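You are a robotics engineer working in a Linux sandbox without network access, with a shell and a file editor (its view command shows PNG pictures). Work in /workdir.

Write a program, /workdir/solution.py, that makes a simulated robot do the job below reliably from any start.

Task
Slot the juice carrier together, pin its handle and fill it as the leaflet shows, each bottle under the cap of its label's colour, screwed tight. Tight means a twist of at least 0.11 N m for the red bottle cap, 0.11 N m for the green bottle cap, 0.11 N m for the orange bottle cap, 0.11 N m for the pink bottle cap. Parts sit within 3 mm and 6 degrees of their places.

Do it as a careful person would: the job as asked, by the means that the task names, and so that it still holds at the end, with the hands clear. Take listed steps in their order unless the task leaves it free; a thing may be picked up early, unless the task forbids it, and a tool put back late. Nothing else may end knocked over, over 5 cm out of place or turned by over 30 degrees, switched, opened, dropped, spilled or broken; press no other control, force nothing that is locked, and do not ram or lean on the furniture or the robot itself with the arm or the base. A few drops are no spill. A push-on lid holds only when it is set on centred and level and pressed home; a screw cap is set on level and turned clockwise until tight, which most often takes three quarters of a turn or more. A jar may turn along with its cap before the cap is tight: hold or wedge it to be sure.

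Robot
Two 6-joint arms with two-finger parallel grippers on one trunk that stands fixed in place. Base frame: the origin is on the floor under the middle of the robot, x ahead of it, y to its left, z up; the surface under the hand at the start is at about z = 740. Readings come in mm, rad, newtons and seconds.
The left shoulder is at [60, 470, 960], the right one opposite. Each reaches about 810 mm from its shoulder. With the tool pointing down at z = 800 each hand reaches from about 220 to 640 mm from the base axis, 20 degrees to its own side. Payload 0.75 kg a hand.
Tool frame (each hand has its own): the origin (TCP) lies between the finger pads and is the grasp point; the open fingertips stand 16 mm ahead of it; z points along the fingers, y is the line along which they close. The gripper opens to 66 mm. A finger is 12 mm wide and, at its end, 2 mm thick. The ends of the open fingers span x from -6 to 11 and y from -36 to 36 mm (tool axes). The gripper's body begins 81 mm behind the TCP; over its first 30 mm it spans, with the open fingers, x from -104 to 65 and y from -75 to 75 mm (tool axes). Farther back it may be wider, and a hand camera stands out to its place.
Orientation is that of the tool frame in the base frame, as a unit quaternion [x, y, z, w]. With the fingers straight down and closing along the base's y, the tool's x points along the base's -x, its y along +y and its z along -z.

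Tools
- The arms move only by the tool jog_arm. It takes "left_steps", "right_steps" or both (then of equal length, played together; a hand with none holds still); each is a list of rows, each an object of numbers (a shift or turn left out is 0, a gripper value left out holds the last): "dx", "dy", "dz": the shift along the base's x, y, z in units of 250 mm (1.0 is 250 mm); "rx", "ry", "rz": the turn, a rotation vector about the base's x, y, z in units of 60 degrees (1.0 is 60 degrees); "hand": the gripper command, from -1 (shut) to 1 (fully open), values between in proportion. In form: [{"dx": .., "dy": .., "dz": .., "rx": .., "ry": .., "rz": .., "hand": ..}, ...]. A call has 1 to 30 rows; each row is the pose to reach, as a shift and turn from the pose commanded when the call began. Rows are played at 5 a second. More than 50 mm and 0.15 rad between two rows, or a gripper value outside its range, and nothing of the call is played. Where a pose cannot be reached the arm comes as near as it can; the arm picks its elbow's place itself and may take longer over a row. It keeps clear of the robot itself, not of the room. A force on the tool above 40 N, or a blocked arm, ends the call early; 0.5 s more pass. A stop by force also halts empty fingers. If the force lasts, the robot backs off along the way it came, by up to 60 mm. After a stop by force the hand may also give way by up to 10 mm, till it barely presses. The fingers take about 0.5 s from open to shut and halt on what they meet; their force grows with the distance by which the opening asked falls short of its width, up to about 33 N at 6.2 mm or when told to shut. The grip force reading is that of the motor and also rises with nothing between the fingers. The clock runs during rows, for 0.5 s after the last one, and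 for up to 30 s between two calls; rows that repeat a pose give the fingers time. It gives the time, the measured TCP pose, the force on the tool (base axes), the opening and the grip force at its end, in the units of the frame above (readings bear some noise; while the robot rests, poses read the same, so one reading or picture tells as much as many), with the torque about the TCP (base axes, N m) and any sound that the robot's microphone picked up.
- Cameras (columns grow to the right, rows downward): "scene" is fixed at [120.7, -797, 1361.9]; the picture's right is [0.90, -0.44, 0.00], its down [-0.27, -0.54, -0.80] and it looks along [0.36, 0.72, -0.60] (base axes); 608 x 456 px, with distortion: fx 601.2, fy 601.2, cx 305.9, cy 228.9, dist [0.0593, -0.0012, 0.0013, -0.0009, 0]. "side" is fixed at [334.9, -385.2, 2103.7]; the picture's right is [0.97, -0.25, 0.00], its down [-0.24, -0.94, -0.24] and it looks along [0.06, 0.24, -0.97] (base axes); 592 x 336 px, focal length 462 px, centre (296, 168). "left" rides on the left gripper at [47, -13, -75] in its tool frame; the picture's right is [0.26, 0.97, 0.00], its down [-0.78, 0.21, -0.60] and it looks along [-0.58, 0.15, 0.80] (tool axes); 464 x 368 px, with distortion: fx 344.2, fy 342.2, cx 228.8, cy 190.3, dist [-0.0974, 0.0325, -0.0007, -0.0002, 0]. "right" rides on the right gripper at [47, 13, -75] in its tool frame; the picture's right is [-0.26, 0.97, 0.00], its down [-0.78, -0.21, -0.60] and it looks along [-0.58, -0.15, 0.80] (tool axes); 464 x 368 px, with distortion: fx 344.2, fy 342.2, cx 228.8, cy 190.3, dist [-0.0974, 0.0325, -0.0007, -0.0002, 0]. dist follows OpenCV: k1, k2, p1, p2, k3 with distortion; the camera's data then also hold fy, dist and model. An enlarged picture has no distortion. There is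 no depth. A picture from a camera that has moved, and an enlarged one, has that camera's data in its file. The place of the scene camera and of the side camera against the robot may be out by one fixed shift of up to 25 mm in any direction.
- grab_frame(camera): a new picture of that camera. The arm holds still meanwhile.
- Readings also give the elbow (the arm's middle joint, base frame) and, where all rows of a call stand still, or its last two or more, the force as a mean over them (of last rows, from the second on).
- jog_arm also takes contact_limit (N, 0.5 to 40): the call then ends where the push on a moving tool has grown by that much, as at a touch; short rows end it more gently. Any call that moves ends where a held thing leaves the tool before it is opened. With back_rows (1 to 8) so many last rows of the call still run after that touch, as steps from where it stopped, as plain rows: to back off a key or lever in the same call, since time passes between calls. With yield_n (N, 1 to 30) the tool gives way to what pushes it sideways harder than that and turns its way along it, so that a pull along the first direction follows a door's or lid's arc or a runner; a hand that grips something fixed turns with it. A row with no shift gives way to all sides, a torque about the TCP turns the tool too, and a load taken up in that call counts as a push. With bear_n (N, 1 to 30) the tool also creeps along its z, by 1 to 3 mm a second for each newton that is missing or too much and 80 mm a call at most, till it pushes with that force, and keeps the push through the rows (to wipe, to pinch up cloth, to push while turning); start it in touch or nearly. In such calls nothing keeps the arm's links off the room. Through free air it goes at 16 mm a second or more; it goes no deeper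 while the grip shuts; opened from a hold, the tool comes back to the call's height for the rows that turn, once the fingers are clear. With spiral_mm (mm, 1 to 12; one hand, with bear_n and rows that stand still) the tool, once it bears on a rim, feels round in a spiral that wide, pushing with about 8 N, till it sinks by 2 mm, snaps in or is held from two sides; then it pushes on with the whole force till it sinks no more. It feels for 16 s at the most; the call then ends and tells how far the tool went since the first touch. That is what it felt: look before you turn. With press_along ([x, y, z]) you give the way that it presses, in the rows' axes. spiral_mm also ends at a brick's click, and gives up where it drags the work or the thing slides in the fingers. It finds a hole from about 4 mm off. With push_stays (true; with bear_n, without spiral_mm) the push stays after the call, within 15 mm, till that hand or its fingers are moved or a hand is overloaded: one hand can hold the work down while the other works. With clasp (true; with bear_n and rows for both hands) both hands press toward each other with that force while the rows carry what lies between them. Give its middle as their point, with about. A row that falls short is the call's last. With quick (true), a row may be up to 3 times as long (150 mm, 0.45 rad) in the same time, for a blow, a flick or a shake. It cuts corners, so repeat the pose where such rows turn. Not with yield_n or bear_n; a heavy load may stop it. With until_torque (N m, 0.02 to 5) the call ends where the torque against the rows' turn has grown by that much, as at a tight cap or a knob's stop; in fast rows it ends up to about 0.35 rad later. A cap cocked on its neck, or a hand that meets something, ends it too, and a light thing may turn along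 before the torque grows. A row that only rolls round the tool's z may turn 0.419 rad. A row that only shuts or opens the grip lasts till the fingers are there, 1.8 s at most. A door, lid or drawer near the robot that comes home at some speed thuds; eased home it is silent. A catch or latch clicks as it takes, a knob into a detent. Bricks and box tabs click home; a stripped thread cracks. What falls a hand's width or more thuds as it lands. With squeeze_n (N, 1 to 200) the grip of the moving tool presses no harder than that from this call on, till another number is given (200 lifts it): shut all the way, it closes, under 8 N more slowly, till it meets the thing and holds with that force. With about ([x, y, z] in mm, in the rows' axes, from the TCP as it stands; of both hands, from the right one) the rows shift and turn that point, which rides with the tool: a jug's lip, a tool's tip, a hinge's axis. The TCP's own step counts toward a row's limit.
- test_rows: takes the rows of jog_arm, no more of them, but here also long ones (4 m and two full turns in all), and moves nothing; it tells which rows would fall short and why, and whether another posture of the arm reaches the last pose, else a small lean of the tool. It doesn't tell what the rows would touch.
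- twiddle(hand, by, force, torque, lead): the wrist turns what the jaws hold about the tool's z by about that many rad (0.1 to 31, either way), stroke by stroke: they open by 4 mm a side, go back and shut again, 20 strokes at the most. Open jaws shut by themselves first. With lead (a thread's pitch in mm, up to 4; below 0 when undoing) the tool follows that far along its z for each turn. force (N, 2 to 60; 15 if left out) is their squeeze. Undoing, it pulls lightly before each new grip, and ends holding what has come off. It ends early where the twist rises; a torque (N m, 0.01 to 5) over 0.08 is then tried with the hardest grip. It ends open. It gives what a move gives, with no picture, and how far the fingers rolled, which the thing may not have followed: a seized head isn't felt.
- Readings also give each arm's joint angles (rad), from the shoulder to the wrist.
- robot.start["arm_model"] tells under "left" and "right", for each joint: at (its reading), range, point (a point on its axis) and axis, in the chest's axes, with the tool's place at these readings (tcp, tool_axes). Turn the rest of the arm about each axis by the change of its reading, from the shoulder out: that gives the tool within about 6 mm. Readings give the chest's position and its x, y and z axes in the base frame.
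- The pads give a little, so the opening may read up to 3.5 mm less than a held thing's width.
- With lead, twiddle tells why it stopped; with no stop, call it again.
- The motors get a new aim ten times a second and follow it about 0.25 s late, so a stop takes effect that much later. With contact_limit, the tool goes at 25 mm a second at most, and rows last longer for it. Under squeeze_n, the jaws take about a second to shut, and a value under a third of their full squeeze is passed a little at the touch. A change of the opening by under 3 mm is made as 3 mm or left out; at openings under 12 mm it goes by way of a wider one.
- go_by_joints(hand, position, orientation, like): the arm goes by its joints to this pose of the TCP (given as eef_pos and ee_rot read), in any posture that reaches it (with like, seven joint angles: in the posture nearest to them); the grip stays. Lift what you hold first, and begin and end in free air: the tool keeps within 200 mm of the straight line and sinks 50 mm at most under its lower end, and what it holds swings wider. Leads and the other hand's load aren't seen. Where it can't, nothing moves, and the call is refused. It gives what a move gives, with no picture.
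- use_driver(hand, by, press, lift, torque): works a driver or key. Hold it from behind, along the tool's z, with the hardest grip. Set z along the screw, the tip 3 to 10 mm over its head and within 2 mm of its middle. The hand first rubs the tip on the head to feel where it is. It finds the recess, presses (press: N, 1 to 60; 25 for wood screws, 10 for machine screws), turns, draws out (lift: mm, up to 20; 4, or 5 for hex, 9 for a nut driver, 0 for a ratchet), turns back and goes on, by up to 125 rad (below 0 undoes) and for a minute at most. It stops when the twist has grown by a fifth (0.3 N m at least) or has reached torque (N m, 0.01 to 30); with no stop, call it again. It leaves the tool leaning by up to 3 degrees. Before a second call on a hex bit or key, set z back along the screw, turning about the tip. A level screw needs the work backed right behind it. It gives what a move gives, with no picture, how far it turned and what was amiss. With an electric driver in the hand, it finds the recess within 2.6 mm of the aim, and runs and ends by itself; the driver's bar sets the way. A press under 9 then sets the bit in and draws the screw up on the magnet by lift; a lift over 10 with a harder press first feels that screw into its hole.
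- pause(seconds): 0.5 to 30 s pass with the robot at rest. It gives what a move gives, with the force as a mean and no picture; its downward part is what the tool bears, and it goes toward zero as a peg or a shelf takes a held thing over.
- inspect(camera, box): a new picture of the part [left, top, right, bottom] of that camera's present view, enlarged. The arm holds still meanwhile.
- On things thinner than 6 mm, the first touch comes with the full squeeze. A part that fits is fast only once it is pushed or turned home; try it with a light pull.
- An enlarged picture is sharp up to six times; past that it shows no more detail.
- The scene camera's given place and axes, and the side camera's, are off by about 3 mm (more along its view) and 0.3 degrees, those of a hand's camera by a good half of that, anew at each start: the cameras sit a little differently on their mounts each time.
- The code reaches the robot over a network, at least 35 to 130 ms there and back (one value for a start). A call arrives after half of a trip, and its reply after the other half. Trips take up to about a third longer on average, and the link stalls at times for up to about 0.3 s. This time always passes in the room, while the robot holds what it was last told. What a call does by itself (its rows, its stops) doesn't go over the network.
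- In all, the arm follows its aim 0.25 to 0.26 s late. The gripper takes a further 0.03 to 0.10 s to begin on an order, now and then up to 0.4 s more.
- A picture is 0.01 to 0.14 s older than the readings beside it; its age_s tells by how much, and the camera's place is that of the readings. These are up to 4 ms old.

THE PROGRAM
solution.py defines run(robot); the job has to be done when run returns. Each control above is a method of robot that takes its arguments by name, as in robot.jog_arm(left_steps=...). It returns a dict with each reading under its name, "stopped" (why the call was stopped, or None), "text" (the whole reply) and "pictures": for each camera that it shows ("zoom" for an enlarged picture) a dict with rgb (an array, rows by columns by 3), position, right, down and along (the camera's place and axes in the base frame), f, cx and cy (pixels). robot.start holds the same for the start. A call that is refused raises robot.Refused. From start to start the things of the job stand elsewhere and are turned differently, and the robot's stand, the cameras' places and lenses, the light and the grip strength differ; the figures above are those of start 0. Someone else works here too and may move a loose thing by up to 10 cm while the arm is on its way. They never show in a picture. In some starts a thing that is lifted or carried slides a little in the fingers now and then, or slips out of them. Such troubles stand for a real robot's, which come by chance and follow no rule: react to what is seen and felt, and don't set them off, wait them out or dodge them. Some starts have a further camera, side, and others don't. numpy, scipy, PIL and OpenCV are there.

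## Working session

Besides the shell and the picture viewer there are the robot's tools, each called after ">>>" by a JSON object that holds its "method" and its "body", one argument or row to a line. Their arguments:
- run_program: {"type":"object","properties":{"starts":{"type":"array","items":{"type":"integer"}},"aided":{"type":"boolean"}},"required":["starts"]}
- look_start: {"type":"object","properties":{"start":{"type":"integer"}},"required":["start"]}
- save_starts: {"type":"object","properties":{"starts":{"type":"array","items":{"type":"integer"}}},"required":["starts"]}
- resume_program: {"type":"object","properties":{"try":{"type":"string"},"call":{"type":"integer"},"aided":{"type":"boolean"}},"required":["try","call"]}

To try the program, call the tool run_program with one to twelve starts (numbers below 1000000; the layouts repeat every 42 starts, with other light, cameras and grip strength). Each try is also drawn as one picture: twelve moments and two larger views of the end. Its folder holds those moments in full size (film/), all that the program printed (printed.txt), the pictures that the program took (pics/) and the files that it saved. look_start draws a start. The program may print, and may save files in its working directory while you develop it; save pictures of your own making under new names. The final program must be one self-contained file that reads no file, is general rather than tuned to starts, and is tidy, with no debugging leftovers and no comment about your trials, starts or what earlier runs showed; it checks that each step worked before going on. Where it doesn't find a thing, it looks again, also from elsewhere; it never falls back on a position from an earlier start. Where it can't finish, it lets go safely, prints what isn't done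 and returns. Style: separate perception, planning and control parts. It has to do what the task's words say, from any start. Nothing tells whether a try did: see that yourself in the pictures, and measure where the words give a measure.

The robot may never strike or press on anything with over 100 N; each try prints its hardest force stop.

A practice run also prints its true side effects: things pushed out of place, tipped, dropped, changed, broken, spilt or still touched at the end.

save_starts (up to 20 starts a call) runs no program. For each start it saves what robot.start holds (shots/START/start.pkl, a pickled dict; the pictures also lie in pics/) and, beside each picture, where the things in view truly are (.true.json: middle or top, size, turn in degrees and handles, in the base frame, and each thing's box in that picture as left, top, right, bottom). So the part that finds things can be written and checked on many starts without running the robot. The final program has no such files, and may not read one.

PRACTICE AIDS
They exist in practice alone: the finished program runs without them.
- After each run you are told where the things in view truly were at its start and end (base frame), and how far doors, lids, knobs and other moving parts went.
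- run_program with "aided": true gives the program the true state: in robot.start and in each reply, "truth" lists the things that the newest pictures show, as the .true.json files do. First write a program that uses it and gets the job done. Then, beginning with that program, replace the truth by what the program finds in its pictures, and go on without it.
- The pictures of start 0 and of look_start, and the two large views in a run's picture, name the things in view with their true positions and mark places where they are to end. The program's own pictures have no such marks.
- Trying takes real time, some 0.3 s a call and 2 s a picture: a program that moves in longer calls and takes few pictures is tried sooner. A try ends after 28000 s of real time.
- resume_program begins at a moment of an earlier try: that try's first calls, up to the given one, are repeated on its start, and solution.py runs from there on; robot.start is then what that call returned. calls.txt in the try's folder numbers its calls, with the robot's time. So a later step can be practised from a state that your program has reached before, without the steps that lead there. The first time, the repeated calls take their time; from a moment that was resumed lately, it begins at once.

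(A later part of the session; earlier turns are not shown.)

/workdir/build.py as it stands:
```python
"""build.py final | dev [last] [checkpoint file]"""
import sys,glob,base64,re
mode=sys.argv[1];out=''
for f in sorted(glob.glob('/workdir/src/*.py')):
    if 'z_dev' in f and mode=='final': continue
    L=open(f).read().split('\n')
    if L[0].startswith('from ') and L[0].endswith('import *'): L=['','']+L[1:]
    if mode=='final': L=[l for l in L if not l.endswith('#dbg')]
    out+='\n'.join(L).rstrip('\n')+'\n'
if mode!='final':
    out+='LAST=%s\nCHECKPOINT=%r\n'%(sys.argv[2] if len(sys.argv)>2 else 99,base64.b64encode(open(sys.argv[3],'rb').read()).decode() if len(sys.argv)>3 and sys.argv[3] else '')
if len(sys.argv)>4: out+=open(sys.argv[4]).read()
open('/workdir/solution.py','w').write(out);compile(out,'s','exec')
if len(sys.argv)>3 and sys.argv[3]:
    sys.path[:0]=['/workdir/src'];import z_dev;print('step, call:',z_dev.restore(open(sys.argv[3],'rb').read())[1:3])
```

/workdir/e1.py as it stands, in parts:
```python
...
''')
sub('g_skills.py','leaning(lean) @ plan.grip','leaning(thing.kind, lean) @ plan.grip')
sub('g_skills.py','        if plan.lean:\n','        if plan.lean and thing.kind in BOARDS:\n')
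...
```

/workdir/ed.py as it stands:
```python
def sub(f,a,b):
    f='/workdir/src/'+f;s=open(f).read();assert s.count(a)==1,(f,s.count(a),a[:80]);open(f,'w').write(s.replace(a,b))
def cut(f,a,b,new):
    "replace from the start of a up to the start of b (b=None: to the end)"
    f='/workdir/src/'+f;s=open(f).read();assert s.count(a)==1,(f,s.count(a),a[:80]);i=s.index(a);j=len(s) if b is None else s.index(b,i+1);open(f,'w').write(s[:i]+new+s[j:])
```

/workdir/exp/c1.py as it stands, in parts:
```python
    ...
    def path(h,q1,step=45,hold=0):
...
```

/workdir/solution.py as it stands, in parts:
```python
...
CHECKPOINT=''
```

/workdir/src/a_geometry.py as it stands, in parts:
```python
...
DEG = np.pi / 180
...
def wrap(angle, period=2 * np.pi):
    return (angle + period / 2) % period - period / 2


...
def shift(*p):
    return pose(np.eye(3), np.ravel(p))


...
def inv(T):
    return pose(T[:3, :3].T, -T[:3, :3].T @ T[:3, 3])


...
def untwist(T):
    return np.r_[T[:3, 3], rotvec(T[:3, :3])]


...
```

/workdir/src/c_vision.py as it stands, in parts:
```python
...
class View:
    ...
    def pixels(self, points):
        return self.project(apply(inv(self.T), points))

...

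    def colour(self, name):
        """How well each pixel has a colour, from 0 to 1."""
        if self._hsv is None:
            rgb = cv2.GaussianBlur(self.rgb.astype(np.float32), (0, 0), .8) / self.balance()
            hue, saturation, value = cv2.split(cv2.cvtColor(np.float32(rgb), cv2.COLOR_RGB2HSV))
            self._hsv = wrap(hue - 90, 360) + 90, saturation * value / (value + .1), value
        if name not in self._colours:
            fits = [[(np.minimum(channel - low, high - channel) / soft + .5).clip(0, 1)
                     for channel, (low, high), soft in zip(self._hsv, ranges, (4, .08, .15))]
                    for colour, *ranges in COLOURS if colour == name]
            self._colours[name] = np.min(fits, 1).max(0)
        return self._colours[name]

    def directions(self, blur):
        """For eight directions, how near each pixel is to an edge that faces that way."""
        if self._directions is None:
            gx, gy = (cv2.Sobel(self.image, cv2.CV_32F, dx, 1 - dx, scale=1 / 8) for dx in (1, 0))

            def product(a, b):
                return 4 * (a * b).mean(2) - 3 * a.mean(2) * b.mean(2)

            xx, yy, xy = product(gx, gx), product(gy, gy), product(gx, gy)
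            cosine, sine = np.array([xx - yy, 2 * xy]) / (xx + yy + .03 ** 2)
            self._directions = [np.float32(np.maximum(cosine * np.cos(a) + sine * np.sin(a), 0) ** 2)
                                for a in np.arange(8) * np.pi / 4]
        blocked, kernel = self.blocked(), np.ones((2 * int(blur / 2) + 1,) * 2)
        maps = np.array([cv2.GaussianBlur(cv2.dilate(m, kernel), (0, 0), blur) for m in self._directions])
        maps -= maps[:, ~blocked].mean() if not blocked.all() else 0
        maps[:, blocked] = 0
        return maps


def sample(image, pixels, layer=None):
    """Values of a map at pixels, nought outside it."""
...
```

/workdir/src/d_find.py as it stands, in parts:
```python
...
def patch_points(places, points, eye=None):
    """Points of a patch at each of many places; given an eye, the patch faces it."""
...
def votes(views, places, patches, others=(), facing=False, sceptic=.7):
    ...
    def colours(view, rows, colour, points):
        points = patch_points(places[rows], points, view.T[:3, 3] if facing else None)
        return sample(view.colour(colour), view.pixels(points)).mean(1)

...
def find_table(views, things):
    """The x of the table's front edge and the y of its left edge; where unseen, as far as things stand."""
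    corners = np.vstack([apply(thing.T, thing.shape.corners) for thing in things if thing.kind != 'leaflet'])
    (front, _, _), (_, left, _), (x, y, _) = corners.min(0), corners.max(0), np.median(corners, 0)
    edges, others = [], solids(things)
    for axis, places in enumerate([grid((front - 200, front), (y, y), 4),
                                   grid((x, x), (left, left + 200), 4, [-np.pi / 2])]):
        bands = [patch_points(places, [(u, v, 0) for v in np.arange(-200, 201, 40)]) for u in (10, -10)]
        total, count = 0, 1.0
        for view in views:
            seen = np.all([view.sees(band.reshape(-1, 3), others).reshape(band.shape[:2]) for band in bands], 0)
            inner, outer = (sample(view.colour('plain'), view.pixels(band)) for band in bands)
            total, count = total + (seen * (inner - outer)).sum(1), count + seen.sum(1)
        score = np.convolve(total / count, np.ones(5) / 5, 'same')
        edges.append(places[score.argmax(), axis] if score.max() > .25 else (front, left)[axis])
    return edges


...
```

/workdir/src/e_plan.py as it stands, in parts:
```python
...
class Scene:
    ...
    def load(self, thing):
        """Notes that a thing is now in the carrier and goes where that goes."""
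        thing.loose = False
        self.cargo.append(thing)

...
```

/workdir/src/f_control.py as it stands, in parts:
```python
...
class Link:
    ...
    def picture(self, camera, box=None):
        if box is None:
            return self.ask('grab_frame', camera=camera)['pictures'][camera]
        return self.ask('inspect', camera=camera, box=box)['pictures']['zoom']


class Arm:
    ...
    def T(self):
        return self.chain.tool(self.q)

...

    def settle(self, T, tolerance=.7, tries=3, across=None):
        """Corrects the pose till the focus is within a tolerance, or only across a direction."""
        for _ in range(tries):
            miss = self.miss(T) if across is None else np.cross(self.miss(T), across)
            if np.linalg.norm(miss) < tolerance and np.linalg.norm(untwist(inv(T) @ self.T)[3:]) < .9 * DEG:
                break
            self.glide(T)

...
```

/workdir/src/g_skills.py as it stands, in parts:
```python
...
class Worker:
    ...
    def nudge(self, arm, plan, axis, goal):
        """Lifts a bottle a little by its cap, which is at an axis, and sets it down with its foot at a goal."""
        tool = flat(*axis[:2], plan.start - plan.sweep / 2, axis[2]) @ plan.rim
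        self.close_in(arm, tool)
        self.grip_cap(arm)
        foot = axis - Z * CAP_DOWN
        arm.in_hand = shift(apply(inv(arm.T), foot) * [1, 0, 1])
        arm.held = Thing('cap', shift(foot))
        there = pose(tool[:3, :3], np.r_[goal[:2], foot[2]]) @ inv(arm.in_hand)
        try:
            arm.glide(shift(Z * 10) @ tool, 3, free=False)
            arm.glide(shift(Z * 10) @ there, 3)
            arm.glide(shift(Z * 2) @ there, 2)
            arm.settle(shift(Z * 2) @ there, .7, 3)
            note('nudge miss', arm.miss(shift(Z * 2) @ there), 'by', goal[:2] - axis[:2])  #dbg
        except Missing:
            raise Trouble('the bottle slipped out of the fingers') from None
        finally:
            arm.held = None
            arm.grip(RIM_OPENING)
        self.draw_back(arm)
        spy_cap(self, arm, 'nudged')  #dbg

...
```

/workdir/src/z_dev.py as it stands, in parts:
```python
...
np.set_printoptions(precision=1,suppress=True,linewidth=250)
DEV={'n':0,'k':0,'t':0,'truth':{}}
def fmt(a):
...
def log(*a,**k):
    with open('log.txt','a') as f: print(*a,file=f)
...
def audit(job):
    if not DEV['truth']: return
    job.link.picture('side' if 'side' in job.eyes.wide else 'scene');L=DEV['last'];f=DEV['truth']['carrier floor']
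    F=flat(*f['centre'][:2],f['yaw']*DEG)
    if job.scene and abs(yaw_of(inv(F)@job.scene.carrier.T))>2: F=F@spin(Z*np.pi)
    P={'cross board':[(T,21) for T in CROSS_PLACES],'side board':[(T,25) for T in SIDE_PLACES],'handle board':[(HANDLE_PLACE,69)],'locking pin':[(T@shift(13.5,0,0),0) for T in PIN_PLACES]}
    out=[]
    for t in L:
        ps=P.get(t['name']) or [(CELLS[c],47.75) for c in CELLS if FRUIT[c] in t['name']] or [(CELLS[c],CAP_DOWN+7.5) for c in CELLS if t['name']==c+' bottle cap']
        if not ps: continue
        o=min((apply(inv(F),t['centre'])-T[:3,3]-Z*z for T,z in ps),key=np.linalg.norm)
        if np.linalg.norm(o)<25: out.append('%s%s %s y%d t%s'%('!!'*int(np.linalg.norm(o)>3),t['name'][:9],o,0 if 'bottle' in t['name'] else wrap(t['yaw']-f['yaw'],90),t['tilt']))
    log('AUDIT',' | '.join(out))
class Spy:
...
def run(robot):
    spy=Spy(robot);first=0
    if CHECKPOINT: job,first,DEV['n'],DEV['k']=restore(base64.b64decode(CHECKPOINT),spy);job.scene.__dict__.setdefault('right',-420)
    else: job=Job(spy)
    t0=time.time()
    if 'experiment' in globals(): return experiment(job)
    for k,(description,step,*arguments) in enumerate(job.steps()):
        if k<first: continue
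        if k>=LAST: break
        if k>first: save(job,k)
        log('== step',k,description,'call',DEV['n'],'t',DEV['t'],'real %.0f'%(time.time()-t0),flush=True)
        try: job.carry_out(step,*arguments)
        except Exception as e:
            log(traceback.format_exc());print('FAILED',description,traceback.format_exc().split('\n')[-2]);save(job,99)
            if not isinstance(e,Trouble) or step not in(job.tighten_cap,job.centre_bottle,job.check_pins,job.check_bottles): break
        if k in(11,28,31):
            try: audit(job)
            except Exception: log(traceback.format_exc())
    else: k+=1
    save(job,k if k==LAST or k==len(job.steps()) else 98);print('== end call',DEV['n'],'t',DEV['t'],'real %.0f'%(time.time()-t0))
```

```bash
cd /workdir && cat > /tmp/e.py <<'EOF'
import sys; sys.path[:0]=['/workdir']
from ed import *
sub('f_control.py', '''    def settle(self, T, tolerance=.7, tries=3, across=None):''', '''    def settle(self, T, tolerance=.7, tries=3, across=None, degrees=.9):''')
sub('f_control.py', "np.linalg.norm(untwist(inv(T) @ self.T)[3:]) < .9 * DEG:", "np.linalg.norm(untwist(inv(T) @ self.T)[3:]) < degrees * DEG:")
sub('g_skills.py', """            arm.settle(shift(Z * 2) @ there, .7, 3)
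""", """            arm.settle(shift(Z * 2) @ there, .7, 2, Z)
            arm.settle(shift(Z * 2) @ there, 1.1, 4, Z, 3)
""")
sub('z_dev.py', "job.link.picture('side' if 'side' in job.eyes.wide else 'scene')", "job.link.picture('side' if 'side' in DEV['cams'] else 'scene')")
sub('z_dev.py', "    spy=Spy(robot);first=0\n", """    spy=Spy(robot);first=0;DEV['cams']=['side','scene'] if CHECKPOINT else list(robot.start['pictures'])
    if not CHECKPOINT and NOSIDE and int(abs(robot.start['left_eef_pos'][0])*10)%NOSIDE==0:
        spy.start=dict(robot.start,pictures={k:v for k,v in robot.start['pictures'].items() if k!='side'});log('NO SIDE CAMERA');print('side camera ignored')
""")
sub('z_dev.py', "DEV={'n':0,", "NOSIDE=0\nDEV={'n':0,")
EOF
python /tmp/e.py; for d in runs/*; do if [ -f $d/log.txt ]; then echo -n "$(basename $d):$(grep -E '^== step' $d/log.txt | tail -1 | cut -d' ' -f3) "; fi; done; echo; ls shots; python - <<'EOF'
import pickle,glob
for f in sorted(glob.glob('/workdir/shots/*/start.pkl'),key=lambda f:int(f.split('/')[-2])):
    d=pickle.load(open(f,'rb'));s=int(f.split('/')[-2])
    if s>=42: print(s,s%42,int(abs(d['left_eef_pos'][0])*10)%2,int(abs(d['left_eef_pos'][0])*10)%3,end=' | ')
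EOF
(timeout 500 python t5.py 3 20 > /tmp/a.txt & timeout 500 python t5.py 2 15 > /tmp/b.txt; wait); cat /tmp/a.txt /tmp/b.txt
```

```text
021_start21: 022_start21: 023_start21: 024_start21: 025_start21: 026_start21: 027_start21: 028_start21:20 029_start1:16 029_start14:18 029_start21:33 029_start24:18 029_start28:18 029_start31:23 030_start1:7 030_start2:7 030_start28:7 030_start3:7 030_start31:7 030_start5:7 031_start1:29 031_start2:11 031_start28:29 031_start3:16 031_start31:29 031_start5:29 032_start10:0 032_start12:0 032_start13:0 032_start15:0 032_start16:0 032_start18:0 032_start6:0 032_start7:0 032_start9:0 033_start19:0 033_start20:0 033_start22:0 033_start23:0 033_start25:0 033_start26:0 033_start29:0 033_start30:0 034_start10:0 034_start15:0 034_start18:0 034_start6:0 034_start9:0 035_start15:31 035_start16:31 035_start2:31 035_start20:16 035_start3:31 035_start9:31 
0
1
10
11
12
13
14
15
16
17
18
19
2
20
21
22
23
24
25
26
27
28
29
3
30
31
4
42
43
46
47
48
49
5
50
52
53
54
55
56
59
6
60
61
63
64
65
66
67
7
8
9
42 0 1 2 | 43 1 0 2 | 46 4 1 0 | 47 5 0 0 | 48 6 1 0 | 49 7 1 2 | 50 8 0 2 | 52 10 0 1 | 53 11 0 1 | 54 12 0 1 | 55 13 0 0 | 56 14 1 2 | 59 17 0 2 | 60 18 1 1 | 61 19 1 1 | 63 21 0 2 | 64 22 0 1 | 65 23 0 1 | 66 24 1 0 | 67 25 1 0 | 3 [537 31 -82] | (pink bottle l2.0) =>[438 45 -98]l1.1 l0.7 l0.9 l1.0 l2.3 l3.4 l0.8 | l2.9 <l> <l> | r1.4 <r> <r> | =>[420 -21 7]l1.9 (orange bottle r3.1) l0.6 l0.8 r1.2 (green bottle r8.0) r0.7 (orange cap r3.7) l1.5 l2.5w45 l4.2 l2.7w35 (red cap r6.0) r1.4 r2.5w45 r1.7 r2.7w35 <r> !! OutOfReach('the pin cannot be reached') =>[422 -180 -6]r1.2 extra 8 65s
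20 [503 49 -91] | (green bottle r1.5) (green cap l7.9) =>[438 58 -106]l1.1 l0.8 l0.8 l0.8 l2.3 l3.5 l0.6 | l1.1 <l> <l> | (pin r8.6) r1.9 <r> <r> | (pink cap r4.9) =>[407 42 -31]l1.0 l3.4 l1.2 r0.7 r0.7 (orange cap r2.2) l1.9 l2.4w50 (pink cap r2.1) l2.0 l3.1w40 r1.7 r2.5w45 r1.7 r2.6w40 <l> <r> extra 8 92s
2 [470 105 -93] | l0.7 l0.8 l0.8 l2.3 l3.3 l0.6 | l2.2 <l> <l> | =>[441 60 -92]l0.6 (orange bottle r1.3) (pin r9.5) (orange bottle r1.1) (red bottle r2.4) r1.4 <r> <r> | (pink cap r1.9) =>[392 -66 -134]r1.8 r0.7 r0.9 l0.7 r0.7 r2.0 r3.0w35 r1.4 r2.6w35 r2.2 l2.5w50 l2.6 r2.7w45 <l> <r> extra 7 81s
15 [561 -1 -86] | (pink cap l1.6) =>[426 25 4]l2.3 l0.7 l0.9 l1.0 l2.7 l3.3 l1.4 | r2.3 <r> <r> | (green cap r1.1) =>[425 -19 -69]l1.3 (pin l14.6) r1.2 <r> <r> | (orange cap r3.3) (green cap r3.3) =>[412 -214 -83]r1.6 r1.5 r0.6 r0.6 r1.6 r2.3 r2.9w45 (pink cap l1.5) r2.0 r2.8w40 r1.7 r2.6w35 r1.9 r2.9w40 <r> <r> extra 9 77s
```

```bash
cd /workdir && sed -i 's/^NOSIDE=0/NOSIDE=2/' src/z_dev.py && python build.py dev && sed -i 's/^NOSIDE=2/NOSIDE=0/' src/z_dev.py && grep -n "^NOSIDE" solution.py
```

```text
3140:NOSIDE=2
```

>>> {"method": "run_program", "body": {
  "starts": [46,48,49,50,52,53,60,61],
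  "aided": true
}}

```text
start 46: the simulator could not run this start; take another

start 48: the simulator could not run this start; take another

start 49: the program ran to its end; ended at 3571 s after 2150 calls; force stops 0; side effects: none; picture: runs/037_start49/film.png
truly, at the start (base frame, mm): carrier floor middle [566.0, 73.0, 762.0], turned 179.0 degrees; cross board middle [398.0, 278.0, 775.0], turned -90.0 degrees; cross board middle [432.0, 278.0, 775.0], turned -90.0 degrees; cross board middle [466.0, 278.0, 775.0], turned -90.0 degrees; side board middle [500.0, 278.0, 770.0], turned -90.0 degrees; side board middle [534.0, 278.0, 770.0], turned -90.0 degrees; handle board middle [568.0, 278.0, 814.0], turned -90.0 degrees; locking pin middle [388.0, 128.0, 748.0], turned -16.0 degrees; locking pin middle [553.0, -271.0, 748.0], turned -124.0 degrees; pomegranate juice bottle middle [411.0, 21.0, 788.0], turned 157.0 degrees; apple juice bottle middle [487.0, -133.0, 788.0], turned 111.0 degrees; orange juice bottle middle [443.0, -44.0, 788.0], turned -13.0 degrees; raspberry juice bottle middle [657.0, -175.0, 788.0], turned -121.0 degrees; red bottle cap middle [363.0, -119.0, 747.0], turned 23.0 degrees; green bottle cap middle [630.0, -110.0, 747.0], turned 115.0 degrees; orange bottle cap middle [548.0, -159.0, 747.0], turned -130.0 degrees
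truly, at the end (base frame, mm): carrier floor middle [397.0, -131.0, 762.0], turned -93.0 degrees; cross board middle [399.0, -79.0, 778.0], turned 177.0 degrees; cross board middle [396.0, -131.0, 778.0], turned -4.0 degrees; cross board middle [393.0, -183.0, 778.0], turned -3.0 degrees; side board middle [344.0, -128.0, 782.0], turned 87.0 degrees; side board middle [449.0, -134.0, 782.0], turned 87.0 degrees; handle board middle [396.0, -131.0, 826.0], turned 87.0 degrees; locking pin middle [392.0, -46.0, 771.0], turned -95.0 degrees; locking pin middle [383.0, -214.0, 771.0], turned -93.0 degrees; pomegranate juice bottle middle [373.0, -104.0, 805.0], turned 170.0 degrees; apple juice bottle middle [369.0, -154.0, 805.0], turned -116.0 degrees; orange juice bottle middle [423.0, -108.0, 805.0], turned 8.0 degrees; raspberry juice bottle middle [421.0, -159.0, 805.0], turned -69.0 degrees; red bottle cap middle [373.0, -104.0, 848.0], turned 38.0 degrees; green bottle cap middle [369.0, -154.0, 848.0], turned 113.0 degrees; orange bottle cap middle [423.0, -108.0, 849.0], turned 39.0 degrees
== end call 2150 t 3571.1 real 4351

start 50: the simulator could not run this start; take another

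start 52: the simulator could not run this start; take another

start 53: the simulator could not run this start; take another

start 60: the simulator could not run this start; take another

start 61: the simulator could not run this start; take another
```

```bash
cd /workdir && ls -d runs/03[5-9]* runs/04* 2>/dev/null; df -h /workdir /tmp | cat; free -g; du -sh runs; for d in runs/03[6-9]*; do echo $d; ls $d | grep -v -E '^d[0-9]+\.jpg|^ck' | tr '\n' ' '; echo; done; grep -E "^== step|TROUBLE|AUDIT|CHECK|!c|FAILED|NO SIDE" runs/037_start49/log.txt | cut -c1-420
```

```text
runs/035_start15
runs/035_start16
runs/035_start2
runs/035_start20
runs/035_start3
runs/035_start9
runs/037_start46
runs/037_start48
runs/037_start49
runs/037_start50
runs/037_start52
runs/037_start53
runs/037_start60
runs/037_start61
Filesystem      Size  Used Avail Use% Mounted on
/dev/vda        252G  6.7G   75G   9% /
/dev/vda        252G  6.7G   75G   9% /
               total        used        free      shared  buff/cache   available
Mem:               3           0           3           0           0           3
Swap:              0           0           0
5.1G	runs
runs/037_start46
log.txt pics printed.txt solution.py 
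runs/037_start48
log.txt pics printed.txt solution.py 
runs/037_start49
calls.txt film film.png log.txt pics printed.txt solution.py 
runs/037_start50
log.txt pics printed.txt solution.py 
runs/037_start52
log.txt pics printed.txt solution.py 
runs/037_start53
log.txt pics printed.txt solution.py 
runs/037_start60
log.txt pics printed.txt solution.py 
runs/037_start61
log.txt pics printed.txt solution.py 
== step 0 finding the things call 0 t 0 real 0
== step 1 bringing the floor within reach call 59 t 77.2 real 117
== step 2 slotting in board 1 (cross) call 153 t 280.4 real 1001
== step 3 slotting in board 2 (cross) call 216 t 370.4 real 1079
== step 4 slotting in board 3 (cross) call 255 t 420.7 real 1125
== step 5 slotting in board 4 (side) call 300 t 481.2 real 1175
== step 6 slotting in board 5 (side) call 346 t 543.7 real 1231
== step 7 slotting in board 6 (handle) call 384 t 598.8 real 1278
== step 8 bringing the hole for pin 1 within reach call 462 t 712.7 real 1389
== step 9 pushing pin 1 home call 557 t 887.3 real 1543
== step 10 bringing the hole for pin 2 within reach call 653 t 1043.0 real 1662
== step 11 pushing pin 2 home call 655 t 1043.0 real 1674
AUDIT cross boa [-0.2 -0.5  1. ] y1 t0 | cross boa [0. 0. 1.] y1 t0 | cross boa [0.2 0.5 1. ] y0 t0 | side boar [-0.1  0.7  1. ] y0 t0 | side boar [-0.5  0.2  1. ] y1 t0 | handle bo [0. 0. 1.] y0 t0 | locking p [-0.4 -1.6  0.8] y4 t15 | locking p [-0.3  0.2  0.8] y1 t2
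== step 12 bringing the cells within reach call 757 t 1216.8 real 1814
== step 13 standing the orange bottle in its cell call 927 t 1527.5 real 2082
== step 14 standing the pink bottle in its cell call 973 t 1596.9 real 2154
== step 15 standing the red bottle in its cell call 1018 t 1664.8 real 2221
== step 16 standing the green bottle in its cell call 1064 t 1734.4 real 2291
== step 17 screwing the orange cap on call 1111 t 1801.6 real 2360
TROUBLE 0 Trouble('the fingers met something on their way in') 1158 (run_down) (close_in)
== step 18 tightening the orange cap call 1284 t 2092.2 real 2707
== step 19 screwing the pink cap on call 1384 t 2256.6 real 2886
== step 20 tightening the pink cap call 1503 t 2461.3 real 3119
== step 21 screwing the red cap on call 1561 t 2560.2 real 3220
== step 22 tightening the red cap call 1676 t 2776.2 real 3492
== step 23 screwing the green cap on call 1737 t 2883.6 real 3629
== step 24 tightening the green cap call 1877 t 3115.2 real 3941
== step 25 centring the orange bottle call 1937 t 3216.9 real 4064
== step 26 centring the pink bottle call 1978 t 3282.0 real 4118
== step 27 centring the red bottle call 2031 t 3376.0 real 4198
== step 28 centring the green bottle call 2059 t 3415.3 real 4232
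AUDIT cross boa [-0.  -0.7  1. ] y0 t0 | cross boa [ 0.1 -1.   1. ] y-1 t0 | cross boa [ 0.1 -1.3  1. ] y0 t0 | side boar [-0.2 -1.1  1. ] y0 t0 | side boar [ 0.3 -0.9  1. ] y0 t0 | handle bo [ 0.1 -1.   1. ] y0 t0 | locking p [-0.6 -2.5  0.8] y1 t15 | locking p [-0.4 -1.7  0.8] y2 t15 | pomegrana [0.3 0.6 1.2] y0 t0 | apple jui [-1.6 -0.8  1.2] y0 t0 | orange ju [ 1.7 -1.2  1.2] y0 t0 | raspberry [ 0.7 -0.6  1.2] y0
== step 29 setting the pins right call 2087 t 3450.9 real 4265
== step 30 checking the bottles call 2134 t 3537.0 real 4329
CHECK orange [ 1.4 -0.7]
CHECK pink [1.1 0.7]
CHECK red [0.7 0.8]
CHECK green [-1.5 -0.3]
== step 31 taking the hands away call 2148 t 3563.1 real 4347
AUDIT cross boa [-0.  -0.7  1. ] y0 t0 | cross boa [ 0.1 -1.   1. ] y-1 t0 | cross boa [ 0.1 -1.3  1. ] y0 t0 | side boar [-0.2 -1.1  1. ] y0 t0 | side boar [0.3 0.1 1. ] y0 t0 | handle bo [ 0.1 -1.   1. ] y0 t0 | locking p [-0.6 -1.5  0.8] y-2 t3 | locking p [-0.4 -1.7  0.8] y0 t2 | pomegrana [0.3 0.6 1.2] y0 t0 | apple jui [-1.6 -0.8  1.2] y0 t0 | orange ju [ 1.7 -1.2  1.2] y0 t0 | raspberry [ 0.7 -0.6  1.2] y0 t0 
```

```bash
cd /workdir && for s in 46 48 50 52 53 60 61; do d=runs/037_start$s; echo "--- $s: $(ls $d/pics | wc -l) pics; printed: $(cat $d/printed.txt | tail -3 | cut -c1-200)"; ls -l --time-style=full-iso $d/log.txt | cut -d' ' -f6-7; grep -E "^== step|TROUBLE|NO SIDE" $d/log.txt | tail -3 | cut -c1-200; tail -2 $d/log.txt | cut -c1-200; done; dmesg 2>/dev/null | grep -i -E "oom|killed" | tail; ps aux --sort=-%mem | head -5 | cut -c1-200
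```

```text
--- 46: 66 pics; printed: 
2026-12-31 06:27:21.235491752
== step 0 finding the things call 0 t 0 real 0
found red cap 0.85 [ 537.7 -213.1]
found green cap 0.85 [ 347.2 -184.3]
--- 48: 66 pics; printed: 
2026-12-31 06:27:23.783491845
== step 0 finding the things call 0 t 0 real 0
found orange cap 0.80 [ 338.8 -284.4]
found pink cap 0.88 [274.5 -81.6]
--- 50: 62 pics; printed: side camera ignored
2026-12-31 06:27:18.663491658
NO SIDE CAMERA
== step 0 finding the things call 0 t 0 real 0
found green cap 0.92 [613.6  83.3]
found pin 0.93 [ 480.2 -207.9]
--- 52: 62 pics; printed: side camera ignored
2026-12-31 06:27:22.615491802
NO SIDE CAMERA
== step 0 finding the things call 0 t 0 real 0
found pin 0.88 [270.7  62.8]
label -0.88
--- 53: 62 pics; printed: side camera ignored
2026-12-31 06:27:22.659491804
NO SIDE CAMERA
== step 0 finding the things call 0 t 0 real 0
found pink cap 0.93 [483.8  16.9]
found red cap 0.90 [ 446.  -116.9]
--- 60: 68 pics; printed: 
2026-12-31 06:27:16.319491572
== step 0 finding the things call 0 t 0 real 0
== step 1 bringing the floor within reach call 59 t 81.5 real 115
#1 c59 stock scene+side
== step 1 bringing the floor within reach call 59 t 81.5 real 115
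--- 61: 66 pics; printed: 
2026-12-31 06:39:40.883518785
== step 0 finding the things call 0 t 0 real 0
found orange cap 0.81 [299.   22.6]
found pink cap 0.84 [ 459.5 -269.2]
USER       PID %CPU %MEM    VSZ   RSS TTY      STAT START   TIME COMMAND
root         1  0.3  0.3  67368 15308 ?        S<Ll Dec30   5:06 /process_api --firecracker-init --addr 0.0.0.0:2024 --max-ws-buffer-size 32768 --block-local-connections --log-vsock-port 5002 --contro
agent    18160  0.0  0.1   7112  4236 ?        R    07:50   0:00 ps aux --sort=-%mem
agent      450  0.0  0.0   6324  3856 ?        Ss   Dec30   0:01 bash /dev/fd/3
```

>>> {"method": "run_program", "body": {
  "starts": [46],
  "aided": true
}}

```text
start 46: the program ran to its end; ended at 155 s after 84 calls; force stops 0; side effects: none; picture: runs/038_start46/film.png
truly, at the start (base frame, mm): carrier floor middle [536.0, 86.0, 762.0], turned -171.0 degrees; cross board middle [379.0, 295.0, 775.0], turned -88.0 degrees; cross board middle [413.0, 296.0, 775.0], turned -88.0 degrees; cross board middle [447.0, 297.0, 775.0], turned -88.0 degrees; side board middle [481.0, 299.0, 770.0], turned -88.0 degrees; side board middle [515.0, 300.0, 770.0], turned -88.0 degrees; handle board middle [549.0, 301.0, 814.0], turned -88.0 degrees; locking pin middle [376.0, -40.0, 748.0], turned -22.0 degrees; locking pin middle [612.0, 269.0, 748.0], turned -178.0 degrees; pomegranate juice bottle middle [493.0, -86.0, 788.0], turned 177.0 degrees; apple juice bottle middle [321.0, 51.0, 788.0], turned -52.0 degrees; orange juice bottle middle [419.0, -109.0, 788.0], turned 165.0 degrees; raspberry juice bottle middle [609.0, -51.0, 788.0], turned -172.0 degrees; red bottle cap middle [537.0, -212.0, 747.0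], turned 109.0 degrees; green bottle cap middle [346.0, -184.0, 747.0], turned -64.0 degrees; orange bottle cap middle [551.0, -87.0, 747.0], turned 45.0 degrees
truly, at the end (base frame, mm): carrier floor middle [494.0, 92.0, 762.0], turned -172.0 degrees; cross board middle [379.0, 295.0, 775.0], turned -88.0 degrees; cross board middle [413.0, 296.0, 775.0], turned -88.0 degrees; cross board middle [447.0, 297.0, 775.0], turned -88.0 degrees; side board middle [481.0, 299.0, 770.0], turned -88.0 degrees; side board middle [515.0, 300.0, 770.0], turned -88.0 degrees; handle board middle [549.0, 301.0, 814.0], turned -88.0 degrees; locking pin middle [376.0, -40.0, 748.0], turned -22.0 degrees; locking pin middle [612.0, 269.0, 748.0], turned -178.0 degrees; pomegranate juice bottle middle [493.0, -86.0, 788.0], turned 177.0 degrees; apple juice bottle middle [321.0, 51.0, 788.0], turned -52.0 degrees; orange juice bottle middle [419.0, -109.0, 788.0], turned 165.0 degrees; raspberry juice bottle middle [609.0, -51.0, 788.0], turned -172.0 degrees; red bottle cap middle [537.0, -212.0, 747.0], turned 109.0 degrees; green bottle cap middle [346.0, -184.0, 747.0], turned -64.0 degrees; orange bottle cap middle [551.0, -87.0, 747.0], turned 45.0 degrees
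== end call 84 t 154.9 real 131 peak MB 548 now 429 cpu 45
```

```bash
cd /workdir && cat > /tmp/e.py <<'EOF'
import sys; sys.path[:0]=['/workdir']
from ed import *
sub('c_vision.py', '''    def colour(self, name):
        """How well each pixel has a colour, from 0 to 1."""''', '''    def colour(self, name, points):
        """How well the picture has a colour at each of the points, from 0 to 1."""''')
sub('c_vision.py', "self._hsv = wrap(hue - 90, 360) + 90, saturation * value / (value + .1), value",
 "self._hsv = np.float16([wrap(hue - 90, 360) + 90, saturation * value / (value + .1), value])")
sub('c_vision.py', "in zip(self._hsv, ranges, (4, .08, .15))]", "in zip(np.float32(self._hsv), ranges, (4, .08, .15))]")
sub('c_vision.py', """            self._colours[name] = np.min(fits, 1).max(0)
        return self._colours[name]""", """            self._colours[name] = np.uint8(255 * np.min(fits, 1).max(0) + .5)
        return sample(self._colours[name], self.pixels(points)) / 255""")
sub('c_vision.py', "[np.float32(np.maximum(cosine * np.cos(a) + sine * np.sin(a), 0) ** 2)", "[np.uint8(255 * (cosine * np.cos(a) + sine * np.sin(a)).clip(0, 1) ** 2 + .5)")
sub('c_vision.py', "maps = np.array([cv2.GaussianBlur(cv2.dilate(m, kernel), (0, 0), blur) for m in self._directions])",
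 "maps = np.array([cv2.GaussianBlur(np.float32(cv2.dilate(m, kernel)), (0, 0), blur) for m in self._directions])")
sub('d_find.py', """        points = patch_points(places[rows], points, view.T[:3, 3] if facing else None)
        return sample(view.colour(colour), view.pixels(points)).mean(1)""", """        return view.colour(colour, patch_points(places[rows], points, view.T[:3, 3] if facing else None)).mean(1)""")
sub('d_find.py', "(sample(view.colour('plain'), view.pixels(band)) for band in bands)", "(view.colour('plain', band) for band in bands)")
EOF
python /tmp/e.py; grep -n "\.colour(\|directions(" src/*.py; grep -n "found\|label" runs/038_start46/log.txt; python build.py dev 2
```

```text
src/c_vision.py:145:    def directions(self, blur):
src/c_vision.py:187:        maps = view.directions(np.clip(.5 * step * view.scale(T[:3, 3]), 1, 8))
src/d_find.py:63:        return view.colour(colour, patch_points(places[rows], points, view.T[:3, 3] if facing else None)).mean(1)
src/d_find.py:201:            inner, outer = (view.colour('plain', band) for band in bands)
55:found orange bottle 0.68 [ 420.3 -110. ]
56:found pink bottle 0.88 [610.2 -53.1]
57:found red bottle 0.70 [494.2 -88.2]
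58:found green bottle 0.74 [322.8  50.2]
59:found orange cap 0.83 [551.5 -88.7]
60:found pink cap 0.88 [301.1 -46.5]
61:found red cap 0.84 [ 537.4 -213.6]
62:found green cap 0.83 [ 347.  -184.3]
63:found pin 0.89 [372.3 -53.9]
64:found pin 0.86 [613.6 280.6]
65:label -0.75
```

>>> {"method": "run_program", "body": {
  "starts": [46],
  "aided": true
}}

```text
start 46: the program ran to its end; ended at 164 s after 88 calls; force stops 0; side effects: none; picture: runs/039_start46/film.png
truly, at the start (base frame, mm): carrier floor middle [536.0, 86.0, 762.0], turned -171.0 degrees; cross board middle [379.0, 295.0, 775.0], turned -88.0 degrees; cross board middle [413.0, 296.0, 775.0], turned -88.0 degrees; cross board middle [447.0, 297.0, 775.0], turned -88.0 degrees; side board middle [481.0, 299.0, 770.0], turned -88.0 degrees; side board middle [515.0, 300.0, 770.0], turned -88.0 degrees; handle board middle [549.0, 301.0, 814.0], turned -88.0 degrees; locking pin middle [376.0, -40.0, 748.0], turned -22.0 degrees; locking pin middle [612.0, 269.0, 748.0], turned -178.0 degrees; pomegranate juice bottle middle [493.0, -86.0, 788.0], turned 177.0 degrees; apple juice bottle middle [321.0, 51.0, 788.0], turned -52.0 degrees; orange juice bottle middle [419.0, -109.0, 788.0], turned 165.0 degrees; raspberry juice bottle middle [609.0, -51.0, 788.0], turned -172.0 degrees; red bottle cap middle [537.0, -212.0, 747.0], turned 109.0 degrees; green bottle cap middle [346.0, -184.0, 747.0], turned -64.0 degrees; orange bottle cap middle [551.0, -87.0, 747.0], turned 45.0 degrees
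truly, at the end (base frame, mm): carrier floor middle [491.0, 94.0, 762.0], turned -171.0 degrees; cross board middle [379.0, 295.0, 775.0], turned -88.0 degrees; cross board middle [413.0, 296.0, 775.0], turned -88.0 degrees; cross board middle [447.0, 297.0, 775.0], turned -88.0 degrees; side board middle [481.0, 299.0, 770.0], turned -88.0 degrees; side board middle [515.0, 300.0, 770.0], turned -88.0 degrees; handle board middle [549.0, 301.0, 814.0], turned -88.0 degrees; locking pin middle [376.0, -40.0, 748.0], turned -22.0 degrees; locking pin middle [612.0, 269.0, 748.0], turned -178.0 degrees; pomegranate juice bottle middle [493.0, -86.0, 788.0], turned 177.0 degrees; apple juice bottle middle [321.0, 51.0, 788.0], turned -52.0 degrees; orange juice bottle middle [419.0, -109.0, 788.0], turned 165.0 degrees; raspberry juice bottle middle [609.0, -51.0, 788.0], turned -172.0 degrees; red bottle cap middle [537.0, -212.0, 747.0], turned 109.0 degrees; green bottle cap middle [346.0, -184.0, 747.0], turned -64.0 degrees; orange bottle cap middle [551.0, -87.0, 747.0], turned 45.0 degrees
== end call 88 t 163.3 real 136 peak MB 361 now 307 cpu 45
```

```bash
cd /workdir && d=$(ls -d runs/*_start46 | tail -1); echo $d; grep -n "found\|label\|== step" $d/log.txt
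```

```text
runs/039_start46
1:== step 0 finding the things call 0 t 0 real 0 peak MB 99 now 99 cpu 0
55:found orange bottle 0.70 [ 420.9 -109.4]
56:found pink bottle 0.88 [611.  -52.4]
57:found red bottle 0.68 [494.5 -87.4]
58:found green bottle 0.76 [323.3  50.6]
59:found orange cap 0.82 [552.  -87.8]
60:found pink cap 0.89 [301.3 -46.2]
61:found red cap 0.84 [ 537.8 -212.7]
62:found green cap 0.85 [ 347.2 -183.9]
63:found pin 0.91 [372.7 -53.3]
64:found pin 0.81 [615.  281.7]
65:label -0.78
67:== step 1 bringing the floor within reach call 59 t 91.9 real 75 peak MB 306 now 278 cpu 23
```

```bash
cd /workdir && awk '/== step 17/,/== step 18/' runs/037_start49/log.txt | cut -c1-220 | head -60; grep AUDIT runs/037_start49/log.txt | tail -1 | cut -c420-; awk '/== step 12/,/== step 13/' runs/037_start49/log.txt | grep -E "site|plan|trapped" | cut -c1-200
```

```text
== step 17 screwing the orange cap on call 1111 t 1801.6 real 2360
plan orange cap (right 1.92 20.00 46 0.00 [])
#104 c1118 sight orange cap right+scene+side m0.97/183 [1.3 0.9 1.0 | 0.0 0.1 0.0] sd [0.2 0.4 0.5] colour 0.94
close_in miss [0.1 0.4 0.4]
width 29.30
#105 c1132 load orange cap right+scene m0.93/85 [-0.2 -0.1 -0.5 | 0.4 0.3 0.0] sd [0.4 0.2 0.4] m0.88/126 [-1.2 -0.3 2.4 | 0.0 1.2 0.0] sd [0.5 0.5 0.4]
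#106 c1135 load orange cap right+scene m0.95/84 [0.3 -0.1 -0.3 | -0.1 -0.1 -0.0] sd [0.4 0.2 0.4] m0.86/122 [0.2 -0.7 2.0 | -0.3 1.1 -0.0] sd [0.5 0.6 0.4]
   adv 9.42 8.35 [ 0.1 -1.  -0. ]
   adv 6.42 5.15 [-0.8 -0.7 -0. ]
   adv 3.42 0.44 [-1.  -1.7 -0. ]
   adv 0.00 0.11 [-0.4 -1.4 -0. ]
#107 c1152 seat orange cap right+scene m0.96/131 [-1.9 0.4 0.9 | -0.5 0.6 0.0] sd [0.2 0.2 0.2] m0.96/730 [0.5 0.9 1.5 | 0.3 -0.1 0.0] sd [0.1 0.2 0.2]
cap at [0.7 0.2 3.9] 1.76 strokes right 3.59 16.00 35.00
  TRUE view | off [-0.6 -0.3] byaw 120.00 0 cap z 853.00 0 yaw -43.00 rel -163.00
TROUBLE 0 Trouble('the fingers met something on their way in') 1158 (run_down) (close_in)
#108 c1164 relocate floor scene+side+scene m0.00/0 [-0.9 -0.6 0.0 | 0.0 0.0 -0.0] sd [0. 0. 0.] sure 0.92
#109 c1169 seat orange cap right+scene m0.95/130 [-1.0 0.7 1.7 | -0.1 0.0 0.0] sd [0.2 0.2 0.2] m0.96/728 [1.2 1.2 1.7 | 0.3 -0.1 0.0] sd [0.1 0.2 0.2]
cap at [0.8 0.2 3.8] 1.65 strokes right 3.67 16.00 30.00
  TRUE view | off [-0.6 -0.3] byaw 120.00 0 cap z 853.00 0 yaw -43.00 rel -163.00
close_in miss [ 0.1 -0.1  0.8]
#110 c1284 seat orange cap right+scene m0.91/98 [4.4 2.8 -2.8 | 3.9 -0.1 0.0] sd [0.2 0.2 0.2] m0.97/732 [-0.6 -0.6 1.6 | 0.3 -0.0 0.0] sd [0.1 0.2 0.1]
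cap at [ 2.3 -3.7 -0.9] 2.66 strokes right 3.67 16.00 30.00
  TRUE view | off [-1.8 -4.2] byaw 40.00 0 cap z 849.00 0 yaw 78.00 rel 38.00
== step 18 tightening the orange cap call 1284 t 2092.2 real 2707
 | red bottl [ 0.3  0.6 -0.5] y0 t0 | green bot [-1.6 -0.8 -0.5] y0 t0 | orange bo [ 1.7 -1.2  0.5] y0 t0
site 6 [ 397.6 -164. ] -92.59 from [447.9  23.4] -122.59
drag plan (right 5.09 22 [orange bottle, red bottle, green bottle, pink cap, red cap])
plan orange bottle (right 1.48 12.00 42 0 [])
drag plan (right 4.39 22 [red bottle, green bottle, pink cap, red cap])
plan red bottle (right 2.12 20.00 42 0 [])
drag plan (right 3.69 22 [green bottle, pink cap, red cap])
plan green bottle (right 3.37 28.00 42 0 [])
drag plan (right 2.99 22 [pink cap, red cap])
site 6 [ 397.6 -132. ] -92.59 from [447.9  23.4] -122.59
drag plan (right 2.87 19 [pink cap, red cap])
plan pink cap (right 2.98 20.00 46 0 [])
drag plan (right 2.17 19 [red cap])
plan red cap (left 4.47 36.00 46 0 [])
drag plan (right 1.47 19 [])
drag plan (right 1.47 19 [])
```

```bash
cd /workdir && sed -i 's/^NOSIDE=0/NOSIDE=2/' src/z_dev.py && python build.py dev && sed -i 's/^NOSIDE=2/NOSIDE=0/' src/z_dev.py && grep -n "^NOSIDE\|^LAST" solution.py
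```

```text
3139:NOSIDE=2
3238:LAST=99
```

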